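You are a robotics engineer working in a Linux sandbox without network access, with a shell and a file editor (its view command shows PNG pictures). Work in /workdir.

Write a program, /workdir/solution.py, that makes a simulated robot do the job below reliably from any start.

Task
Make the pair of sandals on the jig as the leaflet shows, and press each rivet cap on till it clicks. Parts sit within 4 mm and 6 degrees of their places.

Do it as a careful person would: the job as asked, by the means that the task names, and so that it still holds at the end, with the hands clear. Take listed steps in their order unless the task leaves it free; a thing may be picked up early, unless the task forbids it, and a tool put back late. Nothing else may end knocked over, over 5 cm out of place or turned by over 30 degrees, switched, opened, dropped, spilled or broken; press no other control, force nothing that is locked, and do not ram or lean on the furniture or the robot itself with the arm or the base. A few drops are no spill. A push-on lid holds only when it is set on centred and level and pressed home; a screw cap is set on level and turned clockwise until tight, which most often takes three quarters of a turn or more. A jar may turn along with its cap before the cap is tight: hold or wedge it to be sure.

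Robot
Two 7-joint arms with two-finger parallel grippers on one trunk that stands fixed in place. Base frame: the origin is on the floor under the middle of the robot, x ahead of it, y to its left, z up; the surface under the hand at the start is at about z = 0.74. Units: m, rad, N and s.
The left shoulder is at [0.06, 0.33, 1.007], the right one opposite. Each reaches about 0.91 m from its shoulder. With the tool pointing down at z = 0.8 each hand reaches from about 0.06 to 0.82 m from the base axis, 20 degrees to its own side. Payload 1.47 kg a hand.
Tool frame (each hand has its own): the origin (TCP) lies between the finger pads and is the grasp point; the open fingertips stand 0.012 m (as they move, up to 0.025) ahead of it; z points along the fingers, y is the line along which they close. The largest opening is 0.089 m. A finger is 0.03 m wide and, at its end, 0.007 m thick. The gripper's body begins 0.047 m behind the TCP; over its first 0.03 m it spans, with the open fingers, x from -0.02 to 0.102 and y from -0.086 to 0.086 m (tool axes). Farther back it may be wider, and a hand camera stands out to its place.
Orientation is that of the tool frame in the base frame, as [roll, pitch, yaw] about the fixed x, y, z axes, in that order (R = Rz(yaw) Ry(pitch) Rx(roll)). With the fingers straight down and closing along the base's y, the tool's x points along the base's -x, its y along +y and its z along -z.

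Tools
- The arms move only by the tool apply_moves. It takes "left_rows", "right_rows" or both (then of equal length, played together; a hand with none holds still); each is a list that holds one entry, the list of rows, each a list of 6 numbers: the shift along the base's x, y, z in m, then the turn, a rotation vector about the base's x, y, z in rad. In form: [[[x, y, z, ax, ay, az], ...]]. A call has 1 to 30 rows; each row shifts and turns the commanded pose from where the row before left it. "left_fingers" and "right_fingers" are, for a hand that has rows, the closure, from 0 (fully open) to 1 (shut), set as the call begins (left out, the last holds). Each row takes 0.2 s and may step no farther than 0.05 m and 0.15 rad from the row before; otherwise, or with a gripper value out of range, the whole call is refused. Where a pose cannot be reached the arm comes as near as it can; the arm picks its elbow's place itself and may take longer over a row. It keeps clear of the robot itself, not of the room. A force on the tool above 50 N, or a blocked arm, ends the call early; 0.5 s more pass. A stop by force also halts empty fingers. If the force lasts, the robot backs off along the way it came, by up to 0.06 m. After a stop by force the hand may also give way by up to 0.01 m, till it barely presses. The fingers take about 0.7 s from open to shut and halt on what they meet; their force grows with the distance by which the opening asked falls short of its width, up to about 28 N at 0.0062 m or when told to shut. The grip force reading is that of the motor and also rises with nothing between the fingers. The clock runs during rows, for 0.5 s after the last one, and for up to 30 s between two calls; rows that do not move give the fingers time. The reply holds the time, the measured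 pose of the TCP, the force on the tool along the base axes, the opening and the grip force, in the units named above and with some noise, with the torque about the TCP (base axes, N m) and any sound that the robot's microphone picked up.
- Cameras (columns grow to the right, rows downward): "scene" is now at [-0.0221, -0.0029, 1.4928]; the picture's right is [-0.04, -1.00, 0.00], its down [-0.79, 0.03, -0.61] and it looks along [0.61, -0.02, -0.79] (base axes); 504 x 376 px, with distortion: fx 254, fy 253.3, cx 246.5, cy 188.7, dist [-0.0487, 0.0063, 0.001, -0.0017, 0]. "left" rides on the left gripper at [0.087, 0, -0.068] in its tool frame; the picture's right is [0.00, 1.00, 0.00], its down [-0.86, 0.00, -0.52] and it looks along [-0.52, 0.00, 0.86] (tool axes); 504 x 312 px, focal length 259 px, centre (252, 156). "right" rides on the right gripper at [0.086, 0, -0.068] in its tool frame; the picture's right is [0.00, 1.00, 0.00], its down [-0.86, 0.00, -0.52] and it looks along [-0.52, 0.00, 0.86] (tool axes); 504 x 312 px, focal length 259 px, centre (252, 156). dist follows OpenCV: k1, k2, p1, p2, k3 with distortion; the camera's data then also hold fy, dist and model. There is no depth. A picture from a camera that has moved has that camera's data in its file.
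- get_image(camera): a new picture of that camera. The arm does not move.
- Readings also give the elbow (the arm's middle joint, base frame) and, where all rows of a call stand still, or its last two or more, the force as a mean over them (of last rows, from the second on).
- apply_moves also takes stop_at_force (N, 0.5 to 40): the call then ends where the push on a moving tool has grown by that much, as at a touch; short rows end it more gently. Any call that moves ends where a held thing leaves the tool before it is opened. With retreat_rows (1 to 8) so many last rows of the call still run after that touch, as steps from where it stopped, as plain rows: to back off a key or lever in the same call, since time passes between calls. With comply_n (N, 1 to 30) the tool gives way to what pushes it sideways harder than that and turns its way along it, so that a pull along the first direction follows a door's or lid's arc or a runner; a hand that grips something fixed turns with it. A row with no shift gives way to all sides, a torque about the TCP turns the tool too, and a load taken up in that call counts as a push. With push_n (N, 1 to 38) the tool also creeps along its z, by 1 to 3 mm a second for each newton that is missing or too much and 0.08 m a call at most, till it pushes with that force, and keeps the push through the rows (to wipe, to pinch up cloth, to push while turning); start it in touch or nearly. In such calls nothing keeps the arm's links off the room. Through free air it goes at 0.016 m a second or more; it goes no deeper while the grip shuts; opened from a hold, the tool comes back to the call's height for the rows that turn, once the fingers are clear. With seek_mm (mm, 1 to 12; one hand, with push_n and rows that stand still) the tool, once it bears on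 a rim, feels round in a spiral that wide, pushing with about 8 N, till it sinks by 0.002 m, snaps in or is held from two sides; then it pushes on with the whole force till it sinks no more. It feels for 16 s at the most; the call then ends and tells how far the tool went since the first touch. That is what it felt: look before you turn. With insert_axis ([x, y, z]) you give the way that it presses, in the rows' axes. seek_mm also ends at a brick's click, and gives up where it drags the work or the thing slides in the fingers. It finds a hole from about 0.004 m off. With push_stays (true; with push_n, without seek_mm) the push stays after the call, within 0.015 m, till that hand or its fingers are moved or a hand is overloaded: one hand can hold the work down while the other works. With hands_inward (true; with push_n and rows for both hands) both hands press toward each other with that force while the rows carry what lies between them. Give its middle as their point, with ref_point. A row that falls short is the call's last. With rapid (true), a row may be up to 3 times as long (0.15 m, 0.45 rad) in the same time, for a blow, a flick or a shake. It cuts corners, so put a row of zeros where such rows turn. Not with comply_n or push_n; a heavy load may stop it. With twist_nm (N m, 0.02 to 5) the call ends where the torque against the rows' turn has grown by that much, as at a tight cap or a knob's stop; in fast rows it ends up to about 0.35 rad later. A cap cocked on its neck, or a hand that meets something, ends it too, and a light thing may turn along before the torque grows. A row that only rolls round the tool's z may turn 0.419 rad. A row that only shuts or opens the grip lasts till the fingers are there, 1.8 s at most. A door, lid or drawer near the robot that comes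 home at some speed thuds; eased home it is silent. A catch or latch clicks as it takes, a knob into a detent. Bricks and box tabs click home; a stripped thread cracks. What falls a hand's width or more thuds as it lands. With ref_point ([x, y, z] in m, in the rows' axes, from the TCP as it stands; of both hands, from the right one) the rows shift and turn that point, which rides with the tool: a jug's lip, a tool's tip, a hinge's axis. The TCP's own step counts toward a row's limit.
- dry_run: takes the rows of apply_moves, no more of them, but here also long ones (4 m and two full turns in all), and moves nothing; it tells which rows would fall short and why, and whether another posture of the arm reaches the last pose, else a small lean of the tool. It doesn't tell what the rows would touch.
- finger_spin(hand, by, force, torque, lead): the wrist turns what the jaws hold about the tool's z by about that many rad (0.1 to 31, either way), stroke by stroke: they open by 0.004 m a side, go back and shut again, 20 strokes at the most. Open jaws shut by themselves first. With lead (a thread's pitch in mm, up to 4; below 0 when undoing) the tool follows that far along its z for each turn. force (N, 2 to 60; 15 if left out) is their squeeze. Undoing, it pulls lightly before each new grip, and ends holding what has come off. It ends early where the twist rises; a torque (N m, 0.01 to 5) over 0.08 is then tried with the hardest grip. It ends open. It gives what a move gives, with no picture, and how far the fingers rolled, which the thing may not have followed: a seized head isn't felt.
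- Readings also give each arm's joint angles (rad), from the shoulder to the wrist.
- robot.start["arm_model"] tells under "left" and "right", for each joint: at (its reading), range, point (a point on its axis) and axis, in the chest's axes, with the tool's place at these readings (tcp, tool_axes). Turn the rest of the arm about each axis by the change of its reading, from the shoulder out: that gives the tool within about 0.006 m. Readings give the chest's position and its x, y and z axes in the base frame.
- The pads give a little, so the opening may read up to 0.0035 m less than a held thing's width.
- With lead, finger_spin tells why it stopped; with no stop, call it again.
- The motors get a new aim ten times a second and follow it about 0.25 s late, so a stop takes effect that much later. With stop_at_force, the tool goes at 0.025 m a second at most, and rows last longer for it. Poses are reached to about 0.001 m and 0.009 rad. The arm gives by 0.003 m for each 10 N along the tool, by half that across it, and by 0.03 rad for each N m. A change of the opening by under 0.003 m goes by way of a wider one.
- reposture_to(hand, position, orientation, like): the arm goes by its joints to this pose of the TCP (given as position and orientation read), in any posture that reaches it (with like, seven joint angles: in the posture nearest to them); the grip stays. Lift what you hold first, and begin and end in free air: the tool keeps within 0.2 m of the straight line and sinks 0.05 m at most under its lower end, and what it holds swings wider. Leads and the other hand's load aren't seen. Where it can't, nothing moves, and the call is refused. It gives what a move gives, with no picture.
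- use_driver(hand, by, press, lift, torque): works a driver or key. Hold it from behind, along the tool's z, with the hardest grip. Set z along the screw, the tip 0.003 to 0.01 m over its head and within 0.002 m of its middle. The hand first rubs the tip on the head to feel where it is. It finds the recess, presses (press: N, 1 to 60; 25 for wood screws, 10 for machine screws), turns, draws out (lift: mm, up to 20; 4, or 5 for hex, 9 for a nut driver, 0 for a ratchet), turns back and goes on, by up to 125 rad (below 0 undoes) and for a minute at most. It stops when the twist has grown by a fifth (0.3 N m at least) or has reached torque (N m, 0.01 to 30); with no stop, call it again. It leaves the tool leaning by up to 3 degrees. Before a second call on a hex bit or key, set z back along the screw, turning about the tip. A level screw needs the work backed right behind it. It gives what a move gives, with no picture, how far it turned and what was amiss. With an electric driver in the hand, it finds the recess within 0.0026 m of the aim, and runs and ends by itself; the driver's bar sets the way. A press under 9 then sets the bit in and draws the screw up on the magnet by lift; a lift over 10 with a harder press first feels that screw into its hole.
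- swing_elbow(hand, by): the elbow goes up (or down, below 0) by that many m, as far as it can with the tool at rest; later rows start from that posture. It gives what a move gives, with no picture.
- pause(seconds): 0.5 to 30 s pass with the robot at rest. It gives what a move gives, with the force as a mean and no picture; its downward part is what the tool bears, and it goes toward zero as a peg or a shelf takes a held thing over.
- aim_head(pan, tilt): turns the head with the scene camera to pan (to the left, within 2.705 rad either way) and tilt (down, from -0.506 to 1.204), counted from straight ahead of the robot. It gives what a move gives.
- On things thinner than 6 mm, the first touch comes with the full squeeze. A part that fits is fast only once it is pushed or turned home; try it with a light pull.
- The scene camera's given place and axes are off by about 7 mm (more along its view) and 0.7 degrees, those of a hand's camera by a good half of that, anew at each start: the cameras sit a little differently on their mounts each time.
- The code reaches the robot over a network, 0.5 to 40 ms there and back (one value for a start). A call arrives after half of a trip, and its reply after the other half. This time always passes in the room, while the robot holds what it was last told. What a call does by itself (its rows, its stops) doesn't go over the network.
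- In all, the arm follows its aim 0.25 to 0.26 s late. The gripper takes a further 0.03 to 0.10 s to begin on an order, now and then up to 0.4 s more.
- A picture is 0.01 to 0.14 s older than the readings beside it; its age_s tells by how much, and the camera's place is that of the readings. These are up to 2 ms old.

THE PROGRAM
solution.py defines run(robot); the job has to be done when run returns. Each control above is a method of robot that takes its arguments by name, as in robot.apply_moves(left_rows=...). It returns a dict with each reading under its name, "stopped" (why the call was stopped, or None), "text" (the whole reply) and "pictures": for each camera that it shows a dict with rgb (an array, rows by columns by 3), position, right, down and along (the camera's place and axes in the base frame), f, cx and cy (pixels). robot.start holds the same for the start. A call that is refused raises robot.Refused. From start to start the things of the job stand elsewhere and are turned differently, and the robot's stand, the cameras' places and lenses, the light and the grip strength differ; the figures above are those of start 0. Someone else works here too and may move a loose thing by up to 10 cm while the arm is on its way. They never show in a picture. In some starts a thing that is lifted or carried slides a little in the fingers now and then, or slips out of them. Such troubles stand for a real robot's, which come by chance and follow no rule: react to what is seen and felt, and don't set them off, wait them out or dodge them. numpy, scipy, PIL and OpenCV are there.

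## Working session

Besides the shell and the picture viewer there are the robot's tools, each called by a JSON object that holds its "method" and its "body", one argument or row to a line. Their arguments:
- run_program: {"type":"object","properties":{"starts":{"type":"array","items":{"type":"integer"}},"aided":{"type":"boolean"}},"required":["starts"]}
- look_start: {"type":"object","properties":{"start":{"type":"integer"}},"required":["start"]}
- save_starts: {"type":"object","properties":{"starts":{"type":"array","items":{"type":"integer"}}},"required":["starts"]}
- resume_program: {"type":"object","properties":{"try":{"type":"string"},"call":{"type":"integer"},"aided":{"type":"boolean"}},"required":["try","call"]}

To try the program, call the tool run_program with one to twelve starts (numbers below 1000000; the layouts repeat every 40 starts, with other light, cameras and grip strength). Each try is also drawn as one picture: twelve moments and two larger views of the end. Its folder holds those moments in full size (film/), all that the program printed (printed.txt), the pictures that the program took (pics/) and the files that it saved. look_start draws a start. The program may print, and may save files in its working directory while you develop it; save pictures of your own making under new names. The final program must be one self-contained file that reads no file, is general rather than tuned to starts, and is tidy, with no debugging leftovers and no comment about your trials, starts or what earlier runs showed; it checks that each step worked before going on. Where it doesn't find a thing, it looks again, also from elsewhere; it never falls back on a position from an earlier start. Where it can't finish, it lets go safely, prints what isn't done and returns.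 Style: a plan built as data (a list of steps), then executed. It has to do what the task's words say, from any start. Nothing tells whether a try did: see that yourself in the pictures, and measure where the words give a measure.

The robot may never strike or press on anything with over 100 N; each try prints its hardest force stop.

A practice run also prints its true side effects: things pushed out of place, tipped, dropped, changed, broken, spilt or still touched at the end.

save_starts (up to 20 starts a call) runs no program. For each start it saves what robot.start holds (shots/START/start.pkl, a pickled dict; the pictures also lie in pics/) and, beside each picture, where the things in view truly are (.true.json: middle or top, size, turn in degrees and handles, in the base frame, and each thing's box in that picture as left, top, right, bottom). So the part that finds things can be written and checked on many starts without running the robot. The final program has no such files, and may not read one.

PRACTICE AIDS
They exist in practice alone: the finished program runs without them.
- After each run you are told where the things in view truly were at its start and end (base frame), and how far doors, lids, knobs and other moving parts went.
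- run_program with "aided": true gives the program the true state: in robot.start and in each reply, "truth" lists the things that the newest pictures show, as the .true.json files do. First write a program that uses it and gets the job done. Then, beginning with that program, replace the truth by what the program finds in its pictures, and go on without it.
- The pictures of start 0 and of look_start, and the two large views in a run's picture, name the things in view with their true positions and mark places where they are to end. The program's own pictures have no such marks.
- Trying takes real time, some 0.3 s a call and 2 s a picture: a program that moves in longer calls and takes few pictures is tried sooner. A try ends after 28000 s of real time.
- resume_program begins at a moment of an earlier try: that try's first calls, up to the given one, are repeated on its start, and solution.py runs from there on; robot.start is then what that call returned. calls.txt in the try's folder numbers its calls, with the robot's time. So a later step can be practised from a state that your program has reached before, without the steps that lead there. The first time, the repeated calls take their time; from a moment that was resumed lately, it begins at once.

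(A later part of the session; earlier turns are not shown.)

```bash
cd /workdir && cat src/parts.py src/grip.py
```

```text
from see import *

# ---------------------------------------------------------------- the parts
# Sandal axes: x from heel to toe, y to the left, z up from the underside. Outlines are the left foot's, in 0.1 mm.

OUTLINE = np.reshape([
    -997, 48, -997, -44, -986, -88, -976, -117, -962, -145, -945, -171, -922, -193, -858, -234, -799, -251,
    -572, -252, -498, -242, -470, -244, -457, -249, -435, -267, -420, -290, -414, -319, -411, -393, -408, -409,
    -394, -437, -372, -460, -345, -476, -313, -482, -282, -478, -254, -465, -231, -444, -215, -418, -208, -389,
    -206, -361, -208, -286, -205, -256, -201, -240, -185, -213, -173, -203, -147, -190, -118, -186, -89, -186,
    -17, -200, 136, -260, 283, -334, 306, -353, 323, -382, 331, -452, 342, -480, 361, -505, 388, -521, 402, -527,
    434, -531, 465, -525, 492, -510, 514, -487, 528, -459, 536, -415, 542, -402, 557, -377, 568, -369, 609, -352,
    696, -328, 766, -300, 833, -266, 910, -218, 958, -181, 968, -169, 997, -114, 997, 67, 993, 83, 967, 121,
    945, 142, 847, 212, 783, 251, 676, 304, 592, 337, 565, 351, 545, 373, 534, 401, 530, 446, 515, 488, 494, 509,
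    470, 525, 427, 534, 398, 529, 370, 516, 359, 507, 340, 483, 334, 470, 319, 413, 311, 399, 301, 386, 273, 370,
    245, 361, 156, 346, 98, 332, -31, 292, -101, 282, -102, 315, -112, 326, -127, 328, -137, 341, -151, 347,
    -188, 335, -205, 355, -214, 417, -229, 442, -250, 462, -261, 471, -290, 480, -320, 481, -349, 475, -363, 468,
    -387, 449, -403, 422, -412, 393, -415, 333, -425, 306, -443, 283, -469, 268, -484, 264, -620, 262, -650, 265,
    -710, 263, -799, 254, -842, 240, -870, 227, -908, 203, -942, 172, -960, 148, -975, 121], (-1, 2)) * 1e-4
LINER = np.reshape([
    -957, 32, -959, -28, -957, -43, -940, -101, -918, -140, -898, -162, -886, -172, -834, -202, -790, -213,
    -655, -215, -565, -213, -506, -203, -389, -175, -330, -166, -181, -149, -92, -147, -5, -162, 149, -223,
    296, -297, 311, -299, 626, -299, 671, -296, 741, -270, 835, -222, 909, -172, 932, -152, 941, -140, 955, -114,
    957, -99, 956, 65, 940, 89, 910, 121, 811, 188, 665, 265, 581, 298, 567, 301, 132, 297, 45, 273, -12, 254,
    -85, 238, -129, 230, -249, 220, -323, 218, -413, 219, -533, 226, -608, 227, -713, 223, -743, 218, -787, 214,
    -845, 197, -894, 164, -916, 143, -931, 117, -948, 76], (-1, 2)) * 1e-4
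SIDES = {"left": 1, "right": -1}
POSTS = np.array([[0.043, 0.043], [0.043, -0.043], [-0.031, 0.038], [-0.031, -0.038]])
POST_RADIUS, POST_TOP, HOLE_RADIUS = 0.0023, 0.030, 0.0033
SOLE_HEIGHT, BED_HEIGHT, EAR_HEIGHT, EAR_RADIUS = 0.0118, 0.010, 0.0024, 0.009
CAP_RADIUS, CAP_WALL, CAP_HEIGHT, CAP_BORE = 0.0064, 0.0077, 0.009, 0.0026
STRAPS = {  # half span, height and width of the arch; place along the sandal; half distance of the holes
    "red": (0.0315, 0.0286, 0.026, 0.043, 0.043),
    "brown": (0.0267, 0.0466, 0.020, -0.031, 0.038),
}
JIG_HALF, JIG_HEIGHT, POCKET_Y, POCKET_DEPTH, POCKET_PLAY = (0.118, 0.128), 0.020, 0.062, 0.004, 0.001
BOARD_X, BOARD_SIDE, BOARD_HEIGHT = (-0.2, 0.13), 0.4, 0.009  # like the table's edges, counted from the jig
TABLE_FRONT, TABLE_SIDE, RACK_END, RACK_SIDE = -0.242, 0.495, -0.037, -0.504


def for_side(outline, side):
    return outline if side == "left" else (outline * [1, -1])[::-1]


def jig_shape():
    shape = Shape()
    shape.add_rim(np.array([[1, 1], [-1, 1], [-1, -1], [1, -1]]) * JIG_HALF, 0, 1, "blue", True, 0.005)
    for side in SIDES:
        shape.add_rim(pocket_outline(side)[::-1], 0, 1, "blue", True)
    return shape


def pocket_outline(side):
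    points, along = resample(for_side(OUTLINE, side), 0.001)
    return points + POCKET_PLAY * along[:, ::-1] * [1, -1] + [0, SIDES[side] * POCKET_Y]


def add_posts(shape, low):
    for post in POSTS:
        shape.add_wall(circle(post, POST_RADIUS, 36), low, POST_TOP - 0.002, "brass", 4)
        shape.add_rim(circle(post, 0.0014), POST_TOP - 0.0005, 1, "brass", step=0.0012)
        shape.add_solid(circle(post, POST_RADIUS - 0.0004, 8), SOLE_HEIGHT, POST_TOP - 0.001)


def sole_shape(side, sunk=0.0):
    shape, outline = Shape(), for_side(OUTLINE, side)
    shape.add_rim(outline, SOLE_HEIGHT - 0.0003, 1, "black")
    shape.add_rim(outline, sunk + 0.0004, -1, "black")
    shape.add_solid(outline, sunk + 0.0004, SOLE_HEIGHT - 0.0003)
    add_posts(shape, SOLE_HEIGHT + 0.004)
    return shape


def footbed_shape(side, holes=True):
    shape = Shape()
    shape.add_rim(for_side(LINER, side), BED_HEIGHT + 0.0002, 1, "cream", True, 0.0025)
    for post in POSTS if holes else ():
        shape.add_rim(circle(post, HOLE_RADIUS + 0.0001)[::-1], BED_HEIGHT - 0.0002, 1, "light", True, 0.0013)
    shape.add_solid(for_side(OUTLINE, side), 0, BED_HEIGHT)
    return shape


def strap_shape(colour):
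    span, height, width, _, hole = STRAPS[colour]
    shape, band = Shape(), Pose(R=[[0, 0, 1], [1, 0, 0], [0, 1, 0]])
    arc = np.c_[np.cos(np.linspace(0, np.pi, 25)), np.sin(np.linspace(0, np.pi, 25))]
    outer, inner = (np.r_[[[a, 0]], arc * [a, b - 0.0035] + [0, 0.0035], [[-a, 0]]]
                    for a, b in ((span, height), (span - 0.0027, height - 0.0027)))
    for line in (outer, inner[::-1]):
        shape.add_wall(line, -width / 2, width / 2, colour, 5, band, False)
        for facing in (-1, 1):
            shape.add_rim(line, facing * width / 2, facing, colour, step=0.0025, frame=band, closed=False)
    shape.add_solid(np.r_[outer, inner[::-1]], -width / 2, width / 2, band)
    ear = np.r_[[[EAR_RADIUS, span]], arc[::2] * EAR_RADIUS + [0, hole], [[-EAR_RADIUS, span]]]
    eye = circle([0, hole], HOLE_RADIUS, 16)[::-1]
    for end in (Pose(), Pose(R=about_z(np.pi))):
        for facing, z in ((-1, 0), (1, EAR_HEIGHT)):
            shape.add_rim(ear, z, facing, colour, step=0.0018, frame=end, closed=False)
            shape.add_rim(eye, z, facing, colour, step=0.0013, frame=end)
        shape.add_solid(np.r_[ear, ear[:1], eye, eye[:1]], 0, EAR_HEIGHT, end)
    return shape


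def cap_shape():
    """Counted from the middle of its wall, with z toward the closed end."""
    shape, ring = Shape(), circle([0, 0], CAP_RADIUS, 32)
    for facing in (-1, 1):
        shape.add_rim(ring, facing * CAP_WALL / 2, facing, "brass", step=0.001)
    shape.add_wall(ring, -CAP_WALL / 2, CAP_WALL / 2, "brass", 6)
    shape.add_solid(ring[::2], -CAP_WALL / 2, CAP_WALL / 2)
    return shape


JIG = jig_shape()
SHAPES = {"cap": cap_shape(),
          **{f"{side} sole": sole_shape(side) for side in SIDES},
          **{f"{side} footbed": footbed_shape(side) for side in SIDES},
          **{f"{colour} strap": strap_shape(colour) for colour in STRAPS}}


def floor_under(jig, point):
    """The height of the jig, the board or the table at a place."""
    x, y, _ = jig.inv()(point)
    if abs(x) < JIG_HALF[0] and abs(y) < JIG_HALF[1]:
        return jig.p[2]
    on_board = BOARD_X[0] < x < BOARD_X[1] and abs(y) < BOARD_SIDE
    return jig.p[2] - JIG_HEIGHT - (0 if on_board else BOARD_HEIGHT)


def on_table(jig, point):
    x, y, _ = jig.inv()(point)
    return TABLE_FRONT - 0.03 < x < 0.26 and abs(y) < TABLE_SIDE + 0.03
from arm import *

# ---------------------------------------------------------------- ways to hold a part

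HEEL_X, HEEL_WIDTH = -0.064, 0.0508
TAB_ROOTS, TAB_WIDTH = ((-0.031, -0.029), (0.043, 0.0395), (0.043, -0.0395)), 0.0208
TIPPING_LEAN = 1.22


class Grasp:
    """A tool pose on a part, the part's width between the fingers, and what speaks against it.

    use tells what the grasp is good for: to "fit" the part, to "tip" it over, or only to "shift" it.
    """

    def __init__(self, part, tip, axes, width, cost=0.0, use="fit", play=None):
        self.tool = part @ Pose(np.array(tip) - axes[:, 2] * tip_depth(width), axes)
        self.hold = self.tool.inv() @ part
        self.width, self.cost, self.use = width, cost, use
        self.opening = min(width + (play or (0.012 if width < 0.02 else 0.016)), FULL_OPENING)


def is_upright(thing):
    return thing.pose.tilt < 0.75


def flat_grasps(thing):
    """Across the heel, where the sides are parallel; only to shift it, also across the waist or by a tab."""
    low = POCKET_DEPTH + 0.0015 if thing.sort == "sole" else 0.002  # a sole sinks into its pocket
    sign = SIDES[thing.kind.split()[0]]
    by_heel = [Grasp(thing.pose, [HEEL_X, 0, low + FINGER_HALF * abs(lean)], attitude(yaw, lean), HEEL_WIDTH,
                     cost + 10 * abs(lean)) for yaw, cost in ((np.pi, 0.0), (0.0, 0.8)) for lean in (0, 0.12, -0.12)]
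    by_waist = [Grasp(thing.pose, [0.002, sign * 0.0035, 0.002], attitude(yaw), 0.061, 2.0, "shift") for yaw in (0, np.pi)]
    by_tabs = [Grasp(thing.pose, [x, sign * (y + np.sign(y) * FINGER_HALF), 0.002], attitude(yaw), TAB_WIDTH, 4.0, "shift")
               for x, y in TAB_ROOTS for yaw in (np.pi / 2, -np.pi / 2)]
    return by_heel + by_waist + by_tabs


def strap_grasps(thing):
    """Across the band at its crown. One that lies on its side is taken across its legs, to be tipped up."""
    span, height, width = STRAPS[thing.kind.split()[0]][:3]
    if is_upright(thing):
        return [Grasp(thing.pose, [0, 0, height - 0.012], attitude(yaw, lean), width, 5 * abs(lean))
                for yaw in (np.pi / 2, -np.pi / 2) for lean in (0, 0.2, -0.2)]
    part = thing.pose if thing.pose.R[2, 0] > 0 else thing.pose @ Pose(R=about_z(np.pi))
    by_legs = [Grasp(part, [rise - width / 2 + FINGER_HALF * np.sin(lean), 0, 0.004 + FINGER_HALF * np.cos(lean)],
                     attitude(0, np.pi / 2 - lean), 2 * span, 100 * rise + 2 * (0.3 - lean), "tip")
               for rise in (0.003, 0.007, 0.011) for lean in (0.3, 0.18)]
    by_crown = [Grasp(part, [0, 0, height - 0.003], turn([0, np.pi / 2, 0]) @ attitude(yaw), 0.006, 8.0, "shift", 0.016)
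                for yaw in (np.pi / 2, -np.pi / 2)]
    return by_legs + by_crown


def cap_grasps(thing):
    """Near the fingers' edge, since a post stands close to its strap; nearer still for tipping a cap over."""
    width, yaws, centre = 2 * CAP_RADIUS, np.radians(np.arange(0, 360, 22.5)), thing.pose.p
    if is_upright(thing):
        return [Grasp(Pose(centre, about_z(yaw)), [inset - FINGER_HALF, 0, 0.0025 - CAP_WALL / 2 + rise],
                      attitude(0, lean), width, cost, "shift" if lean else "fit")
                for yaw in yaws for inset, lean, rise, cost in
                ((0.007, 0, 0, 0), (0.0045, 0, 0, 0.7), (0.005, 0.2, 0.001, 1.0))]
    if thing.pose.tilt > 2.4:
        return [Grasp(Pose(centre, about_z(yaw) @ DOWN), [FINGER_HALF - 0.005, 0, CAP_HEIGHT - CAP_WALL / 2 - 0.0017],
                      np.eye(3), width, use="tip") for yaw in yaws]
    dome = unit(thing.pose.R[:, 2] * [1, 1, 0])
    part = Pose(centre, np.c_[UP, np.cross(dome, UP), dome])
    to_tip = [Grasp(part, [0.002 - CAP_RADIUS, 0, FINGER_HALF - 0.004], attitude(0, np.pi / 2), width, cost, "tip", play)
              for play, cost in ((0.012, 0.0), (0.007, 1.0))]
    to_shift = [Grasp(part, part.inv()(centre + axes @ [FINGER_HALF - 0.006, 0, CAP_RADIUS - 0.002]), part.R.T @ axes,
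                      0.012, 8.0, "shift") for axes in map(attitude, yaws)]
    return to_tip + to_shift


def grasps(thing):
    return {"cap": cap_grasps, "strap": strap_grasps}.get(thing.sort, flat_grasps)(thing)


def hand_boxes(opening, width):
    """Boxes round the gripper, in tool axes, while it closes from an opening to a width."""
    tip, half = tip_depth(width), opening / 2
    return np.array([[[-FINGER_HALF, -half - 0.007, tip - 0.02], [FINGER_HALF, half + 0.007, tip]],
                     [[-0.016, -half - 0.012, tip - 0.05], [0.016, half + 0.012, tip - 0.017]],
                     [[-0.02, -half - 0.04, -0.05], [0.02, half + 0.04, tip - 0.042]],
                     [[-0.02, -0.086, -0.077], [0.102, 0.086, -0.047]],
                     [[-0.042, -0.045, -0.3], [0.045, 0.045, -0.077]]])


def hand_room(tool, opening, width, cloud):
    """How far the gripper stays from the nearest of these points."""
    points = tool.inv()(cloud[np.linalg.norm(cloud - tool.p, axis=1) < 0.32])[:, None]
    low, high = hand_boxes(opening, width).transpose(1, 0, 2)
    return np.maximum(low - points, points - high).max(-1).min(initial=1.0)


def bore_contrast(view, pose):
    """How much darker the middle of a cap's end is than the ring round it; None unless that end is seen."""
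    if unit(view.eye.p - pose.p) @ -pose.R[:, 2] < 0.4:
        return None
    light = [view.sample(view.rgb, view.project(pose(np.c_[circle([0, 0], radius), np.full(24, -0.004)]))) @ LUMA
             for radius in (0.65 * CAP_BORE, 1.5 * CAP_BORE)]
    return float(np.percentile(np.log((light[1] + 10) / (light[0] + 10)), 35))


def with_open_end_found(cap, views):
    """The cap's pose turned so that its z points away from the end that shows a bore."""
    poses = [cap.pose, cap.pose @ Pose(R=DOWN)]
    contrasts = [[value for value in (bore_contrast(view, pose) for view in views) if value is not None]
                 for pose in poses]
    log("      bore", np.round(cap.pose.R[:, 2], 2), [np.round(c, 2) for c in contrasts])
    evidence = [np.mean(values) if values else 0.08 for values in contrasts]
    return Thing(cap.kind, poses[int(np.argmax(evidence))], cap.score)


def resting(cap, jig):
    """The cap set exactly on the table, the board or the jig, if it was seen about that high."""
    lift = CAP_WALL / 2 if is_upright(cap) else CAP_HEIGHT - CAP_WALL / 2 if cap.pose.tilt > 2.4 else CAP_RADIUS
    rise = min(jig.p[2] + lift - cap.pose.p[2] - np.array([0, JIG_HEIGHT, JIG_HEIGHT + BOARD_HEIGHT]), key=abs)
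    return Thing(cap.kind, cap.pose.raised(rise * (abs(rise) < 0.003)), cap.score)
```

```bash
cd /workdir && cat src/find.py; cat src/devtail.py; cat S L; cat tmp/st.py
```

```text
from parts import *
from scipy import fft

# ---------------------------------------------------------------- finding things


class TopView:
    """Pictures laid out on a level plane, for finding flat outlines."""

    def __init__(self, views, corner, size, height, cell=0.003):
        self.corner, self.cell, self.height = np.array(corner[:2]), cell, height
        x, y = np.meshgrid(*(low + np.arange(0, length, cell) for low, length in zip(self.corner, size)))
        grid = np.stack([x, y, np.full_like(x, height)], -1)
        self.layers = []
        for view in views:
            pixels = view.project(grid)
            self.layers.append((view.sample(cv2.GaussianBlur(view.rgb, (0, 0), 0.6), pixels), view.shows(pixels)))

    def usual_colour(self):
        return np.median(np.concatenate([rgb[shown] for rgb, shown in self.layers]), 0)

    def slopes(self, tint):
        """The direction in which a tint grows, as a complex number of length 1 where it does so clearly."""
        total, count = 0.0, 0.0
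        for rgb, shown in self.layers:
            level = cv2.GaussianBlur(np.float32(TINTS[tint](rgb)), (0, 0), 1.0)
            down, right = np.gradient(level)
            shown = cv2.erode(np.uint8(shown), np.ones((5, 5)))
            total = total + shown * (right + 1j * down) / np.maximum(np.hypot(right, down), 0.04)
            count = count + shown
        return np.complex64(total / np.maximum(count, 1))

    def search(self, shape, tint, yaws, count=3):
        """The best places of a shape's upper outline, as poses."""
        rows = (shape.tints == tint) & (shape.first[:, 2] > 0.9)
        points, inward = shape.points[rows], -shape.second[rows]
        slopes = self.slopes(tint)
        size = [fft.next_fast_len(length + int(0.11 / self.cell)) for length in slopes.shape]
        spectrum, found = fft.fft2(slopes, size), []
        for yaw in yaws:
            R = about_z(yaw)
            column, row = np.round((points @ R.T)[:, :2] / self.cell).astype(int).T
            stencil = np.zeros(size, np.complex64)
            np.add.at(stencil, (row, column), (inward @ R.T)[:, :2] @ [1, 1j])
            scores = fft.ifft2(spectrum * fft.fft2(stencil).conj()).real[:len(slopes), :slopes.shape[1]]
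            place = np.unravel_index(scores.argmax(), scores.shape)
            origin = np.r_[self.corner + self.cell * np.array(place[::-1]), self.height - points[0, 2]]
            found.append((scores[place] / len(points), Pose(origin, R)))
        best = []
        for score, pose in sorted(found, key=lambda item: -item[0]):
            if score > 0.25 and len(best) < count and all(
                    np.linalg.norm(pose.p - other.p) > 0.02 or abs(wrap(pose.yaw - other.yaw)) > 0.4 for other in best):
                best.append(pose)
        return best


def find_jig(view, height):
    """The jig in a picture of the head camera, or None."""
    view.balance(WOOD / TopView([view], (0.35, -0.4), (0.35, 0.8), height).usual_colour())
    top = TopView([view], (0.15, -0.5), (0.8, 1.0), height)
    fits = [fit_pose([view], JIG, guess, np.r_[0.01, 0.01, 0.001, 0.002, 0.002, 0.05], (3, 2))
            for guess in top.search(JIG, "blue", np.radians(np.arange(-30, 31, 3)))]
    return max((fit for fit in fits if fit[1] > 0.45), key=lambda fit: fit[1], default=(None,))[0]


def white_balance(views, jig):
    """The gains that give the board round the jig the colour of wood."""
    x, y = np.meshgrid(np.arange(-0.19, 0.12, 0.005), np.arange(-0.2, 0.2, 0.005))
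    points = jig(np.stack([x, y, np.full_like(x, -JIG_HEIGHT)], -1)[(x < -0.15) | (np.abs(y) > 0.16)])
    colours = np.concatenate([view.sample(view.raw, pixels)[view.shows(pixels)]
                              for view in views for pixels in [view.project(points)]])
    gains = WOOD / np.median(colours / (colours[:, 1:2] + 1), 0)
    return gains / gains[1]


def calibrate(views, jig, height_doubt):
    """How a hand's camera sits on its mount and where the jig is, from several views of the jig."""
    shape, values = JIG, np.zeros(14)
    spread = np.r_[[0.005] * 3, [0.01] * 3, 0.004, 0.02, 0.02, height_doubt, 0.0005, 0.0005, 0.05, 0.0005]

    def misses(values):
        pose = jig.nudged(values[7:13])
        return np.concatenate([
            ((view.correct(values[:7]).project(pose(shape.points[index] + values[13] * shape.second[index])) - found)
             * normals).sum(1) for view, (index, found, normals, _) in zip(views, matches)])

    guesses = [fit_pose([view], shape, jig, np.r_[[0.02] * 3, 0.01, 0.01, 0.05], (24, 14, 8, 4))[0] for view in views]
    for reach in (6, 4, 2, 2):
        matches = [match_edges(view, shape, guess, min(reach, 3)) for view, guess in zip(views, guesses)]
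        weights = np.concatenate([match[3] for match in matches])
        values = solve(misses, weights, values, lambda values: values / spread, 8.0 if reach > 4 else 0.4 * reach, 4)
        guesses = [jig.nudged(values[7:13])] * len(views)
        share = np.sum(weights * ramp(np.abs(misses(values)), 1.6, 0.8)) / max(len(weights), 200)
    return values[:7], guesses[0], share


class Thing:
    """A part as it was seen; score tells how well the pictures bear that out, from 0 to 1."""

    def __init__(self, kind, pose, score=1.0):
        self.kind, self.pose, self.score = kind, pose, score
        self.shape, self.sort = SHAPES[kind], kind.split()[-1]

    @property
    def middle(self):
        return self.pose(self.shape.middle)

    @property
    def cloud(self):
        return self.pose(np.r_[self.shape.corners, self.shape.points[::2]])

    def covers(self, view, point):
        outline = cv2.convexHull(np.float32(view.project(self.pose(self.shape.corners))))
        return cv2.pointPolygonTest(outline, tuple(view.project(point)), False) > 0

    def same_as(self, other):
        reach = {"cap": 0.011, "strap": 0.04}.get(self.sort, 0.06)
        alike = self.kind == other.kind or (self.sort == other.sort and self.sort != "strap")
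        return alike and np.linalg.norm(self.middle - other.middle) < reach


def distinct(things):
    kept = []
    for thing in sorted(things, key=lambda thing: -thing.score):
        if not any(thing.same_as(other) for other in kept):
            kept.append(thing)
    return kept


def colour_map(view, kind):
    return view.likeness[kind] * view.clear


def patches(view, kind, jig, around, reach):
    """The patches of a kind's colour and size near a place: each as a point just over the table."""
    lift, least, most = (CAP_HEIGHT / 2, 5e-5, 3.5e-4) if kind == "cap" else (0.015, 1.5e-4, 6e-3)
    _, labels, stats, middles = cv2.connectedComponentsWithStats(
        cv2.morphologyEx(np.uint8(colour_map(view, kind) > 0.45), cv2.MORPH_OPEN, disc(3)))
    cut = set(np.r_[labels[0], labels[:, 0], labels[:, -1]]) | {0}
    for label in set(np.flatnonzero(stats[:, cv2.CC_STAT_AREA] > 15)) - cut:
        point = view.on_level(middles[label], jig.p[2] - JIG_HEIGHT + lift)
        point = view.on_level(middles[label], floor_under(jig, point) + lift)
        area = stats[label, cv2.CC_STAT_AREA] * (view.eye.inv()(point)[2] / view.focal[0]) ** 2
        if on_table(jig, point) and least < area < most and np.abs(point - around)[:2].max() < reach:
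            yield point


def overlap(view, kind, pose):
    """The pixels of a part's silhouette that have its colour, and those that should or should not have it."""
    inside = SHAPES[kind].silhouette(view, pose)
    if not inside.any():
        return np.zeros(2)
    left, top, width, height = cv2.boundingRect(inside)
    box = np.s_[max(top - 5, 0):top + height + 5, max(left - 5, 0):left + width + 5]
    inside, likeness = inside[box], colour_map(view, kind)[box]
    around = cv2.dilate(inside, np.ones((9, 9))) - inside
    return np.array([(likeness * inside).sum(), (inside * view.clear[box]).sum() + (likeness * around).sum()])


def fitted(kind, views, guess, reaches=(7, 4, 3, 2, 2)):
    """Fit a part to the views from a guess. One view alone leaves its height close to the guess."""
    shape, sort = SHAPES[kind], kind.split()[-1]
    depth = 0.004 if len(views) > 1 else 0.0003 if sort == "cap" else 0.002
    tilt = {"cap": 0.02, "strap": 0.15}.get(sort, 0.05)
    pose, score = fit_pose(views, shape, guess, np.r_[0.005, 0.005, depth, tilt, tilt, 0.2], reaches)
    if sort in ("cap", "strap"):
        agreed, total = sum(overlap(view, kind, pose) for view in views)
        score = np.sqrt(score * agreed / (total + 10))
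    if sort == "strap":
        score *= 1 - 0.3 * ramp(min(pose.tilt - 0.4, abs(pose.tilt - np.pi / 2)), 0.12, 0.4)
    shown = np.any([view.shows(view.project(pose(shape.points))) for view in views], 0).mean()
    return Thing(kind, pose, float(score * ramp(shown, 0.2, 0.75)))


def agreement(thing, view):
    """How well one view shows a part where it is thought to be, from 0 to 1."""
    index, found, normals, weights = match_edges(view, thing.shape, thing.pose, 2)
    misses = ((view.project(thing.pose(thing.shape.points[index])) - found) * normals).sum(1)
    return float(np.sum(weights * ramp(np.abs(misses), 2.2, 1.2)) / max(len(index), 10))


def flat_guesses(kind, views, jig, around, reach):
    """For each place where the outline fits, the heights at which the part may lie there."""
    top = TopView(views, around - reach - 0.1, [2 * reach + 0.2] * 2, jig.p[2] - JIG_HEIGHT + 0.01, 0.0035)
    for pose in top.search(SHAPES[kind], "black" if "sole" in kind else "cream", np.radians(np.arange(0, 360, 4))):
        sight = pose.p - views[-1].eye.p
        rise = round(float(floor_under(jig, pose.p) - jig.p[2] + JIG_HEIGHT), 4)
        rises = [rise] + [rise + SOLE_HEIGHT] * (rise > 0 and "footbed" in kind) + [0.0] * (rise < 0)
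        if on_table(jig, pose.p):
            yield [pose.shifted(sight * rise / sight[2]) for rise in rises]


def strap_guesses(kind, views, jig, point):
    """The ways of standing, leaning or lying whose outlines best cover the leather round a point."""
    view, shape = views[-1], SHAPES[kind]
    evidence = np.float32(2 * colour_map(view, kind) - view.clear)
    slack, guesses = int(0.035 * view.focal[0] / np.linalg.norm(point - view.eye.p)), []
    padded = np.pad(evidence, slack)
    for lean, count in ((0.0, 18), (0.4, 36), (np.pi / 2, 36)):
        trials = []
        for yaw in np.radians(10) * np.arange(count):
            R = about_z(yaw) @ turn([0, lean, 0])
            pose = Pose(point - R @ shape.middle, R)
            pose = pose.raised(floor_under(jig, point) - pose(shape.corners)[:, 2].min())
            inside = shape.silhouette(view, pose)
            left, top, width, height = cv2.boundingRect(inside)
            if width:
                cover = cv2.matchTemplate(padded[top:top + height + 2 * slack, left:left + width + 2 * slack],
                                          np.float32(inside[top:top + height, left:left + width]), cv2.TM_CCORR)
                _, score, _, shift = cv2.minMaxLoc(cover)
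                middle = pose(shape.middle)
                moved = view.on_level(view.project(middle) + shift - slack, middle[2])
                trials.append((score, pose.shifted(moved - middle)))
        guesses += [pose for _, pose in sorted(trials, key=lambda trial: -trial[0])[:2]]
    return guesses


def cap_guesses(kind, views, jig, point):
    """A standing cap and the best lying ones, at the height on which the views agree."""
    pixel = views[-1].project(point)
    line = np.array([views[-1].on_level(pixel, z) for z in jig.p[2] + np.arange(-0.028, 0.04, 0.001)])
    agreed = sum(view.sample(cv2.blur(colour_map(view, kind), (19, 19)), view.project(line)) for view in views[:-1])
    point = line[(agreed - 3 * np.abs(line[:, 2] - point[2])).argmax()]
    lying = [Pose(point, about_z(yaw) @ turn([0, np.pi / 2, 0])) for yaw in np.radians(np.arange(0, 180, 20))]
    lying.sort(key=lambda pose: -np.divide(*sum(overlap(each, kind, pose) + [0, 1] for each in views)))
    return [Pose(point)] + lying[:2]


def best_fit(kind, views, guesses):
    """The best fit from any of the guesses. A middling one may be caught on wrong edges, so it is shaken."""
    best = max((fitted(kind, views, pose) for pose in guesses), key=lambda thing: thing.score)
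    if kind != "cap" and 0.4 < best.score < (0.75 if best.sort == "strap" else 0.85):
        sight = unit(best.middle - views[-1].eye.p)
        shakes = np.r_[np.c_[np.zeros((2, 3)), 0.12 * np.eye(3)[:2]], [np.r_[0.007 * sight, 0, 0, 0]]]
        shaken = [fitted(kind, views, best.pose.nudged(shake), (4, 3, 2, 2)) for shake in np.r_[shakes, -shakes]]
        best = max([best] + shaken, key=lambda thing: thing.score)
    return best


def find(kind, views, jig, around, reach, known=()):
    """The parts of a kind near a place, the surest first. The last view leads, the others bear it out."""
    sort, things = kind.split()[-1], []
    if sort in ("sole", "footbed"):
        things = [best_fit(kind, views, group) for group in flat_guesses(kind, views, jig, around, reach)]
        return distinct(thing for thing in things if thing.score > 0.55)
    for point in patches(views[-1], kind, jig, around, reach):
        if not any(thing.covers(views[-1], point) for thing in [*known, *things] if thing.score > 0.55):
            others = [view for view in views[:-1] if view.shows(view.project([point]))[0]]
            others.sort(key=lambda view: -np.linalg.norm(view.eye.p - point))
            some = others[-2:] + views[-1:]
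            guesses = (cap_guesses if sort == "cap" else strap_guesses)(kind, some, jig, point)
            things += [best_fit(kind, some, guesses)] if guesses else []
    return distinct(thing for thing in things if thing.score > (0.3 if sort == "cap" else 0.42))


# ---- development only
import pickle, time
_LOG = open("log.txt", "w")
_N = [0]


def log(*a):
    print(*a, file=_LOG, flush=True)


def _picture(self, camera):
    r = self.robot.get_image(camera=camera)
    _C[0] += 1
    pic = dict(r["pictures"][camera])
    h = self.hands.get(camera)
    pickle.dump((pic, {k: v for k, v in self.readings.items() if k not in ("pictures", "arm_model")}, r.get("truth"),
                 (h.mount, h.gains) if h else None, (self.jig.p, self.jig.R) if self.jig else None), open(f"v{_N[0]:03d}.pkl", "wb"))
    log(f"   [pic v{_N[0]:03d} {camera}]")
    _N[0] += 1
    return View(pic)


_call = Rig.call
_C = [0]


def _logged(self, control, **a):
    _C[0] += 1
    try:
        r = _call(self, control, **a)
    except Trouble as e:
        log("   REFUSED", control, e)
        raise
    s = a.get("hand") or ("left" if "left_rows" in a else "right")
    h = self.hands[s]
    extra = {k: v for k, v in r.items() if k not in self.robot.start and k != "truth" and "mean force" not in k and "allow" not in k}
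    opts = {k: (round(v, 3) if isinstance(v, float) else v) for k, v in a.items() if "rows" not in k and k not in ("hand", "position", "orientation", "like")}
    log(f"   t{r['time']:.1f} {control[:5]} {s[0]} n{len(a.get(s + '_rows', [[]])[0])} p{np.round(h.pose.p, 4)} w{h.opening:.4f} f{h.reading('wrist_force')} q{np.round(h.joints, 1)}", opts or "", r["stopped"] or "", extra or "")
    return r


Rig.picture, Rig.call = _picture, _logged
np.set_printoptions(suppress=True, linewidth=200)
_RESUME, _UNTIL = None, None
_plan, _Job = plan, Job


def _mark(job, name):
    robot, readings = job.rig.robot, job.rig.readings
    job.rig.robot = job.rig.readings = None
    index = [step[0] for step in _plan()].index(name)
    import io
    class P(pickle.Pickler):
        def persistent_id(self, o):
            if isinstance(o, Shape):
                return [k for k, v in SHAPES.items() if v is o][0]
            if isinstance(o, type) and o.__name__ in globals() and o.__module__ == Pose.__module__:
                return "class " + o.__name__
    with open(f"state{index:02d}.pkl", "wb") as f:
        P(f).dump(job)
    job.rig.robot, job.rig.readings = robot, readings
    return f"(step {index}, call {_C[0]}, cpu {time.process_time():.0f})"


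def _restore(data, robot):
    import io
    class U(pickle.Unpickler):
        def persistent_load(self, pid):
            return (_Job if pid == "class Job" else globals()[pid[6:]]) if pid.startswith("class ") else SHAPES[pid]
    job = U(io.BytesIO(data)).load()
    job.rig.robot, job.rig.readings = robot, robot.start
    return job


def _patch(job):
    job.rig.__dict__.setdefault("shunned", []); job.rig.__dict__.setdefault("heading", None)


def _tip(job):
    """dev: only set upright what lies near the front edge"""
    front = lambda t: job.rig.jig.inv()(t.middle)[0] < -0.2
    done = []
    while True:
        todo = [t for t in job.loose if ((t.sort == "cap" and front(t)) or not is_upright(t)) and not any(np.linalg.norm(t.middle - p) < 0.012 for p in done)]
        if not todo: return
        thing = todo[0]
        for _ in range(4):
            move = job.approach(thing, job.seats(thing.kind, "left" if thing.middle[1] > 0 else "right", 0, job.rig.jig))
            log("move", move.hand.side, thing.kind, "seat" if move.to_seat else "aside", np.round(move.goal.p, 3))
            if move.to_seat:
                done.append(move.thing.middle)
                break
            job.take(move)
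            job.put_aside(move)
            thing = job.loose[-1]


_TIP = False


def run(robot):
    global _plan
    job = Job(robot)
    steps = plan()
    if _TIP:
        steps = steps[:4] + [("tip", _tip)]
        _plan = lambda: steps
    if _RESUME:
        import base64
        _C[0] = _RESUME[1]
        job = _restore(base64.b64decode(_RESUME[2]), robot)
        _patch(job)
    left_over = list(dropwhile(lambda step: carry_out(job, *step), steps[_RESUME[0] if _RESUME else 0:_UNTIL]))
    if left_over:
        with suppress(Trouble):
            job.withdraw()
    log("END", [step[0] for step in left_over][:1], job.rig.readings["time"], f"cpu {time.process_time():.0f}")
    print("Not done: " + left_over[0][0] if left_over else "Both sandals are made.")
#!/bin/bash
# summary of runs: S prefix
for d in /workdir/runs/$1*; do echo "--- $(basename $d) $(tail -1 $d/log.txt | cut -c1-80)"; awk '/^==/{s=$0; sub(/\(step /,"(",s); sub(/, cpu.*/,")",s)} /TROUBLE|aside|leant|sought|tips|REFUSED/{l=$0; if(l~/leant/){sub(/.*the (right|left)/,"leant:",l)}; if(l~/REFUSED/){r++} else print "  " substr(s,4) " | " substr(l,1,110)} /inserted/{n++} END{print "  inserts " n ", refusals " r+0}' $d/log.txt; done
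#!/bin/bash
# short view of a run's log: L run [pattern to drop]
grep -v '^   t[0-9]\|pic v' /workdir/runs/$1*/log.txt | grep -v "${2:-zzzz}" | cut -c1-${W:-170}
import sys,pickle,glob,os,io,types,builtins,time
import numpy as np
def load(run,step,shot=None):
    """the current solution.py's code with a run's saved state"""
    d=glob.glob('/workdir/runs/'+run+'*')[0]
    os.makedirs('/workdir/tmp/w',exist_ok=True); os.chdir('/workdir/tmp/w')
    m=types.ModuleType('sol'); sys.modules['sol']=m
    exec(compile(open('/workdir/solution.py').read(),'/workdir/solution.py','exec'),m.__dict__)
    m.log=lambda *a:None
    import re
    L=open(d+'/log.txt').read(); pre=L[:L.index(f'(step {step},')]
    ns=re.findall(r'pic v(\d+)',pre)
    rd=pickle.load(open(d+f'/v{ns[-1] if ns else "000"}.pkl','rb'))[1]
    job=m._restore(open(d+f'/state{step:02d}.pkl','rb').read(),types.SimpleNamespace(start=rd))
    m._patch(job)
    return m,job
```

```bash
cd /workdir && cat src/see.py; ls runs | tail -20
```

```text
import cv2
from functools import cached_property
from kin import *

# ---------------------------------------------------------------- pictures

LUMA = np.array([0.299, 0.587, 0.114], np.float32)
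WOOD = np.array([160.0, 140.0, 105.0])
FINGER_HALF = 0.015
CAMERA = Pose([0.0865, 0.0, -0.0672], turn([0.0, -0.5437, 0.0]) @ about_z(np.pi / 2))  # in a hand's tool axes


def ramp(x, low, high):
    return np.clip((x - low) / (high - low), 0, 1)


def log_ratio(rgb, a, b):
    return np.log((rgb[..., a] + 6) / (rgb[..., b] + 6))


# How much a white-balanced colour looks like each material, from 0 to 1.
TINTS = {
    "blue": lambda c: ramp(log_ratio(c, 2, 0), -0.2, 0.2) * ramp(c[..., 2], 35, 70),
    "black": lambda c: ramp(c[..., 0], 95, 55) * ramp(c[..., 2], 100, 65) * ramp(log_ratio(c, 0, 2), 0.55, 0.25),
    "brown": lambda c: ramp(log_ratio(c, 0, 1), 0.24, 0.44) * ramp(log_ratio(c, 1, 2), 0.95, 0.7),
    "red": lambda c: ramp(log_ratio(c, 0, 1) - log_ratio(c, 1, 2), 0.2, 0.55),
    "brass": lambda c: ramp(log_ratio(c, 1, 2), 0.45, 0.8) * ramp(log_ratio(c, 0, 1), 0.65, 0.45),
    "cream": lambda c: 2.2 * np.log(c[..., 2] + 10) - 1.2 * np.log(c[..., 0] + 10),
    "light": lambda c: np.log(c @ LUMA + 20),
}


def tip_depth(opening):
    """How far the fingertips stand ahead of the TCP; the fingers swing on links."""
    return np.sqrt(0.055 ** 2 - (opening / 2 - 0.0088) ** 2) - 0.030


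def disc(size):
    return cv2.getStructuringElement(cv2.MORPH_ELLIPSE, (size, size))


def box_corners(x, y, z):
    return np.array([[a, b, c] for a in x for b in y for c in z])


class View:
    """A picture with its camera's geometry."""

    def __init__(self, picture):
        axes = np.stack([picture["right"], picture["down"], picture["along"]], 1)
        self.given = self.eye = Pose(picture["position"], turn(turn_of(axes)))
        self.raw = self.rgb = np.asarray(picture["rgb"], np.float32)
        self.given_focal = self.focal = np.array([picture["f"], picture.get("fy", picture["f"])])
        self.centre = np.array([picture["cx"], picture["cy"]]) - 0.5
        self.radial = np.array(picture.get("dist", [0.0, 0.0]))[:2]
        self.clear = np.ones(self.rgb.shape[:2], np.uint8)

    @cached_property
    def unstitched(self):
        """The picture without thin bright lines, such as the seams of a strap."""
        return cv2.morphologyEx(cv2.GaussianBlur(self.rgb, (0, 0), 0.6), cv2.MORPH_OPEN, disc(5))

    @cached_property
    def likeness(self):
        """How much each pixel looks like a cap, like a strap, and like a red one."""
        brass = np.float32(TINTS["brass"](cv2.GaussianBlur(self.rgb, (0, 0), 0.8)))
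        leather, red = (np.float32(TINTS[tint](self.unstitched)) for tint in ("brown", "red"))
        return {"cap": cv2.morphologyEx(cv2.morphologyEx(brass, cv2.MORPH_CLOSE, disc(3)), cv2.MORPH_OPEN, disc(3)),
                "red strap": leather * red,
                "brown strap": cv2.morphologyEx(leather, cv2.MORPH_CLOSE, disc(3)) * (1 - cv2.dilate(ramp(red, 0.5, 1), disc(7)))}

    def correct(self, mount):
        """Apply a camera's mounting error: shift, turn and relative change of focal length."""
        self.eye = self.given @ Pose(mount[:3], turn(mount[3:6]))
        self.focal = self.given_focal * (1 + mount[6])
        return self

    def balance(self, gains):
        """Take out the camera's colour cast, and even out its exposure on whatever has the colour of wood."""
        rgb = self.raw * np.float32(gains)
        some = cv2.blur(rgb, (3, 3))[::3, ::3]
        wood = some[(np.abs(log_ratio(some, 0, 1) - 0.13) < 0.08) & (np.abs(log_ratio(some, 1, 2) - 0.29) < 0.1)]
        self.rgb = rgb * np.float32(WOOD[1] / np.percentile(wood[:, 1], 45) if len(wood) > 1000 else 1)
        return self

    def project(self, points):
        c = (np.asarray(points) - self.eye.p) @ self.eye.R
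        xy = c[..., :2] / np.maximum(c[..., 2:], 0.01)
        r2 = np.minimum((xy ** 2).sum(-1, keepdims=True), 3.0)
        return xy * (1 + self.radial[0] * r2 + self.radial[1] * r2 ** 2) * self.focal + self.centre

    def on_level(self, pixel, height):
        """The point at this height that a pixel of a hand camera shows."""
        ray = self.eye.R @ np.r_[(pixel - self.centre) / self.focal, 1.0]
        return self.eye.p + ray * (height - self.eye.p[2]) / min(ray[2], -0.05)

    def hide(self, points, margin=3):
        """Mark what lies behind this convex body as unseen."""
        hull = cv2.convexHull(np.round(self.project(points)).astype(np.int32))
        cv2.fillConvexPoly(self.clear, hull, 0)
        cv2.polylines(self.clear, [hull], True, 0, 2 * margin)

    def hide_shape(self, shape, pose, margin=3):
        self.clear[cv2.dilate(shape.silhouette(self, pose), np.ones((2 * margin + 1,) * 2)) > 0] = 0

    def hide_fingers(self, tool, opening, margin=3):
        tip, gap = tip_depth(opening), opening / 2
        for side in (-1, 1):
            for half, inner, outer, near, far in ((FINGER_HALF, 0, 0.007, 0, 0.02), (0.016, 0, 0.012, 0.017, 0.05),
                                                  (0.02, 0, 0.021, 0.042, 0.075)):
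                self.hide(tool(box_corners((-half, half), (side * (gap + inner), side * (gap + outer)),
                                           (tip - near, tip - far))), margin)
        return self

    def sample(self, image, pixels):
        pixels = np.asarray(pixels, np.float32)
        grid = pixels.reshape(-1, pixels.shape[-2], 2)
        values = cv2.remap(image, grid[..., 0], grid[..., 1], cv2.INTER_LINEAR)
        return values.reshape(pixels.shape[:-1] + image.shape[2:])

    def shows(self, pixels):
        return self.sample(self.clear, pixels) > 0


# ---------------------------------------------------------------- edge models

class Shape:
    """A rigid part as points on its edges, each with the normals of the two faces that meet there."""

    def __init__(self):
        self.points, self.tangents, self.first, self.second = (np.zeros((0, 3)) for _ in range(4))
        self.tints, self.drawn = np.zeros(0, "U8"), np.zeros(0, bool)
        self.faces, self.corners = [], np.zeros((0, 3))

    def add(self, points, tangents, first, second, tint, drawn=False):
        """Edges show where they are the part's outline; drawn ones wherever their first face shows."""
        for name, rows in (("points", points), ("tangents", tangents), ("first", first), ("second", second)):
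            setattr(self, name, np.r_[getattr(self, name), np.broadcast_to(rows, np.shape(points))])
        self.tints = np.r_[self.tints, [tint] * len(points)]
        self.drawn = np.r_[self.drawn, [drawn] * len(points)]

    def add_rim(self, outline, height, facing, tint, drawn=False, step=0.003, frame=Pose(), closed=True):
        """The edge of a flat face that lies to the left of its outline and looks up (1) or down (-1)."""
        flat, along = resample(outline, step, closed)
        points, along = np.c_[flat, np.full(len(flat), height)], np.c_[along, np.zeros(len(flat))]
        self.add(frame(points), along @ frame.R.T, facing * frame.R[:, 2], np.cross(along, UP) @ frame.R.T, tint, drawn)

    def add_wall(self, outline, low, high, tint, count=3, frame=Pose(), closed=True):
        """The upright side of a prism: it shows an edge wherever it turns away from the camera."""
        ring = np.c_[outline, np.zeros(len(outline))]
        normals = np.cross(unit(np.roll(ring, -1, 0) - ring), UP) @ frame.R.T
        inner = slice(None) if closed else slice(1, -1)
        for share in (np.arange(count) + 0.5) / count:
            self.add(frame(ring + UP * (low + share * (high - low)))[inner], frame.R[:, 2], normals[inner],
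                     np.roll(normals, 1, 0)[inner], tint)

    def add_solid(self, outline, low, high, frame=Pose()):
        """A prism that hides what lies behind it."""
        bottom, top = (frame(np.c_[outline, np.full(len(outline), z)]) for z in (low, high))
        self.corners = np.r_[self.corners, bottom, top]
        self.faces += [bottom[None], top[None], np.stack([bottom, top, np.roll(top, -1, 0), np.roll(bottom, -1, 0)], 1)]

    @property
    def middle(self):
        return (self.corners.min(0) + self.corners.max(0)) / 2

    def silhouette(self, view, pose):
        mask = np.zeros(view.clear.shape, np.uint8)
        for faces in self.faces:
            for face in np.round(view.project(pose(faces)) * 16).astype(np.int32):
                cv2.fillPoly(mask, [face], 1, shift=4)
        return mask


def resample(outline, step, closed=True):
    """Evenly spaced points on a line, with its direction at each."""
    line = np.r_[outline, outline[:1]] if closed else np.asarray(outline)
    run = np.r_[0, np.cumsum(np.linalg.norm(np.diff(line, axis=0), axis=1))]
    count = max(int(round(run[-1] / step)), 2)
    marks = (np.arange(count) + 0.5) * run[-1] / count
    before, points, after = (np.stack([np.interp(marks + d, run, axis) for axis in line.T], 1)
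                             for d in (-0.3 * step, 0, 0.3 * step))
    return points, unit(after - before)


def circle(centre, radius, count=24):
    angles = np.arange(count) * 2 * np.pi / count
    return np.asarray(centre) + radius * np.c_[np.cos(angles), np.sin(angles)]


def visible_edges(view, shape, pose):
    """Indices, pixels and outward picture directions of the edge points that this view should show."""
    sight = unit(pose.inv()(view.eye.p) - shape.points)
    first, second = (sight * shape.first).sum(1), (sight * shape.second).sum(1)
    thin_wall = (second > 0) & (second < 0.25) & (shape.tints == "blue")
    index = np.flatnonzero(np.where(shape.drawn, (first > 0.1) & ~thin_wall, first * second < 0))
    if not len(index):
        return index, np.zeros((0, 2)), np.zeros((0, 2))
    points, drawn = shape.points[index], shape.drawn[index]
    outward = shape.second[index] + shape.first[index] * ~drawn[:, None]
    pixels = view.project(pose(points))
    normals = unit(view.project(pose(points + 1e-4 * shape.tangents[index])) - pixels)[:, ::-1] * [1, -1]
    normals *= np.sign(((view.project(pose(points + 1e-4 * outward)) - pixels) * normals).sum(1))[:, None]
    keep = view.shows(pixels + 2 * normals) & view.shows(pixels - 2 * normals)
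    if shape.faces:
        keep &= drawn | (view.sample(shape.silhouette(view, pose), pixels + 2.2 * normals) == 0)
    return index[keep], pixels[keep], normals[keep]


def match_edges(view, shape, pose, reach):
    """Search across each expected edge for the real one: indices, pixels found, directions and weights."""
    index, pixels, normals = visible_edges(view, shape, pose)
    if not len(index):
        return index, pixels, normals, np.zeros(0)
    offsets = np.arange(-reach - 2.5, reach + 2.6, 0.25)
    lines = pixels[:, None] + offsets[:, None] * normals[:, None]
    aside = normals[:, None, ::-1] * [0.7, -0.7]
    picture = view.unstitched if shape.tints[0] in ("brown", "red") else view.rgb
    colours = (view.sample(picture, lines + aside) + view.sample(picture, lines - aside)) / 2
    likeness = np.zeros(colours.shape[:2], np.float32)
    for tint in set(shape.tints[index]):
        rows = shape.tints[index] == tint
        likeness[rows] = TINTS[tint](colours[rows])
    seen = view.shows(lines)
    drop = np.minimum(likeness[:, 4:-16] - likeness[:, 16:-4], 0.8) * (seen[:, 4:-16] & seen[:, 16:-4])
    drop += 0.25 * np.minimum(likeness[:, 8:-12] - likeness[:, 12:-8], 0.8) * (drop > 0)
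    best = (drop * (1 - 0.45 * (offsets[10:-10] / reach) ** 2)).argmax(1)
    rows = np.arange(len(index))
    around = colours[rows[:, None], best[:, None] + np.arange(21)]
    change = around[:, 4] - around[:, 16]
    grey = change @ LUMA
    axis = grey[:, None] * LUMA + 0.03 * (change - grey[:, None])
    level = np.einsum("nsc,nc->ns", around, axis)
    slope = level[:, :-4] - level[:, 4:]
    peak = slope[:, 4:-4].argmax(1) + 4
    crest = np.maximum(slope - 0.5 * slope[rows, peak][:, None], 0) * (np.abs(np.arange(17) - peak[:, None]) <= 4)
    shift = offsets[best + 2] + 0.25 * (crest @ np.arange(17)) / (crest.sum(1) + 1e-9)
    weights = ramp(drop[rows, best], 0.12, 0.45) * (crest.sum(1) > 0)
    return index, pixels + shift[:, None] * normals, normals, weights


def solve(misses, weights, values, prior, scale, steps=3):
    """Robust least squares: misses(values) in pixels; prior(values) in standard deviations."""
    probes = np.eye(len(values)) * 1e-5
    for _ in range(steps):
        r, s = misses(values), prior(values)
        J = np.stack([misses(values + d) - r for d in probes], 1) / 1e-5
        S = np.stack([prior(values + d) - s for d in probes], 1) / 1e-5
        w = weights / (1 + (r / scale) ** 2) ** 2 / max(scale, 1.0) ** 2
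        values = values - np.linalg.solve(J.T @ (w[:, None] * J) + S.T @ S, J.T @ (w * r) + S.T @ s)
    return values


def fit_pose(views, shape, guess, spread, reaches=(8, 5, 3, 2, 2), carriers=None):
    """Move a shape onto its edges in the views. Gives the pose and the share of its edges that were found.

    spread is how far the guess may be off, along and about its outer axes. With carriers (one pose for
    each view) the guess and the result are counted in the carrier's frame.
    """
    carriers = carriers or [Pose()] * len(views)
    step = np.zeros(6)

    def misses(values):
        pose = guess.nudged(values)
        return np.concatenate([((view.project((carrier @ pose)(shape.points[index])) - found) * normals).sum(1)
                               for view, carrier, (index, found, normals, _) in zip(views, carriers, matches)])

    for reach in reaches:
        matches = [match_edges(view, shape, carrier @ guess.nudged(step), reach)
                   for view, carrier in zip(views, carriers)]
        weights = np.concatenate([match[3] for match in matches])
        if weights.sum() < 8:
            return guess, 0.0
        step = solve(misses, weights, step, lambda values: values / spread, max(0.5 * reach, 0.9))
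    return guess.nudged(step), float(np.mean(weights * ramp(np.abs(misses(step)), 1.6, 0.8)))
011_start19
011_start2
011_start28
012_start5
013_start5
014_start5
015_start5
016_start5
017_start5
018_start1
018_start2
019_start40
019_start43
019_start46
019_start49
020_start6
021_start43
021_start46
021_start56
021_start60
```

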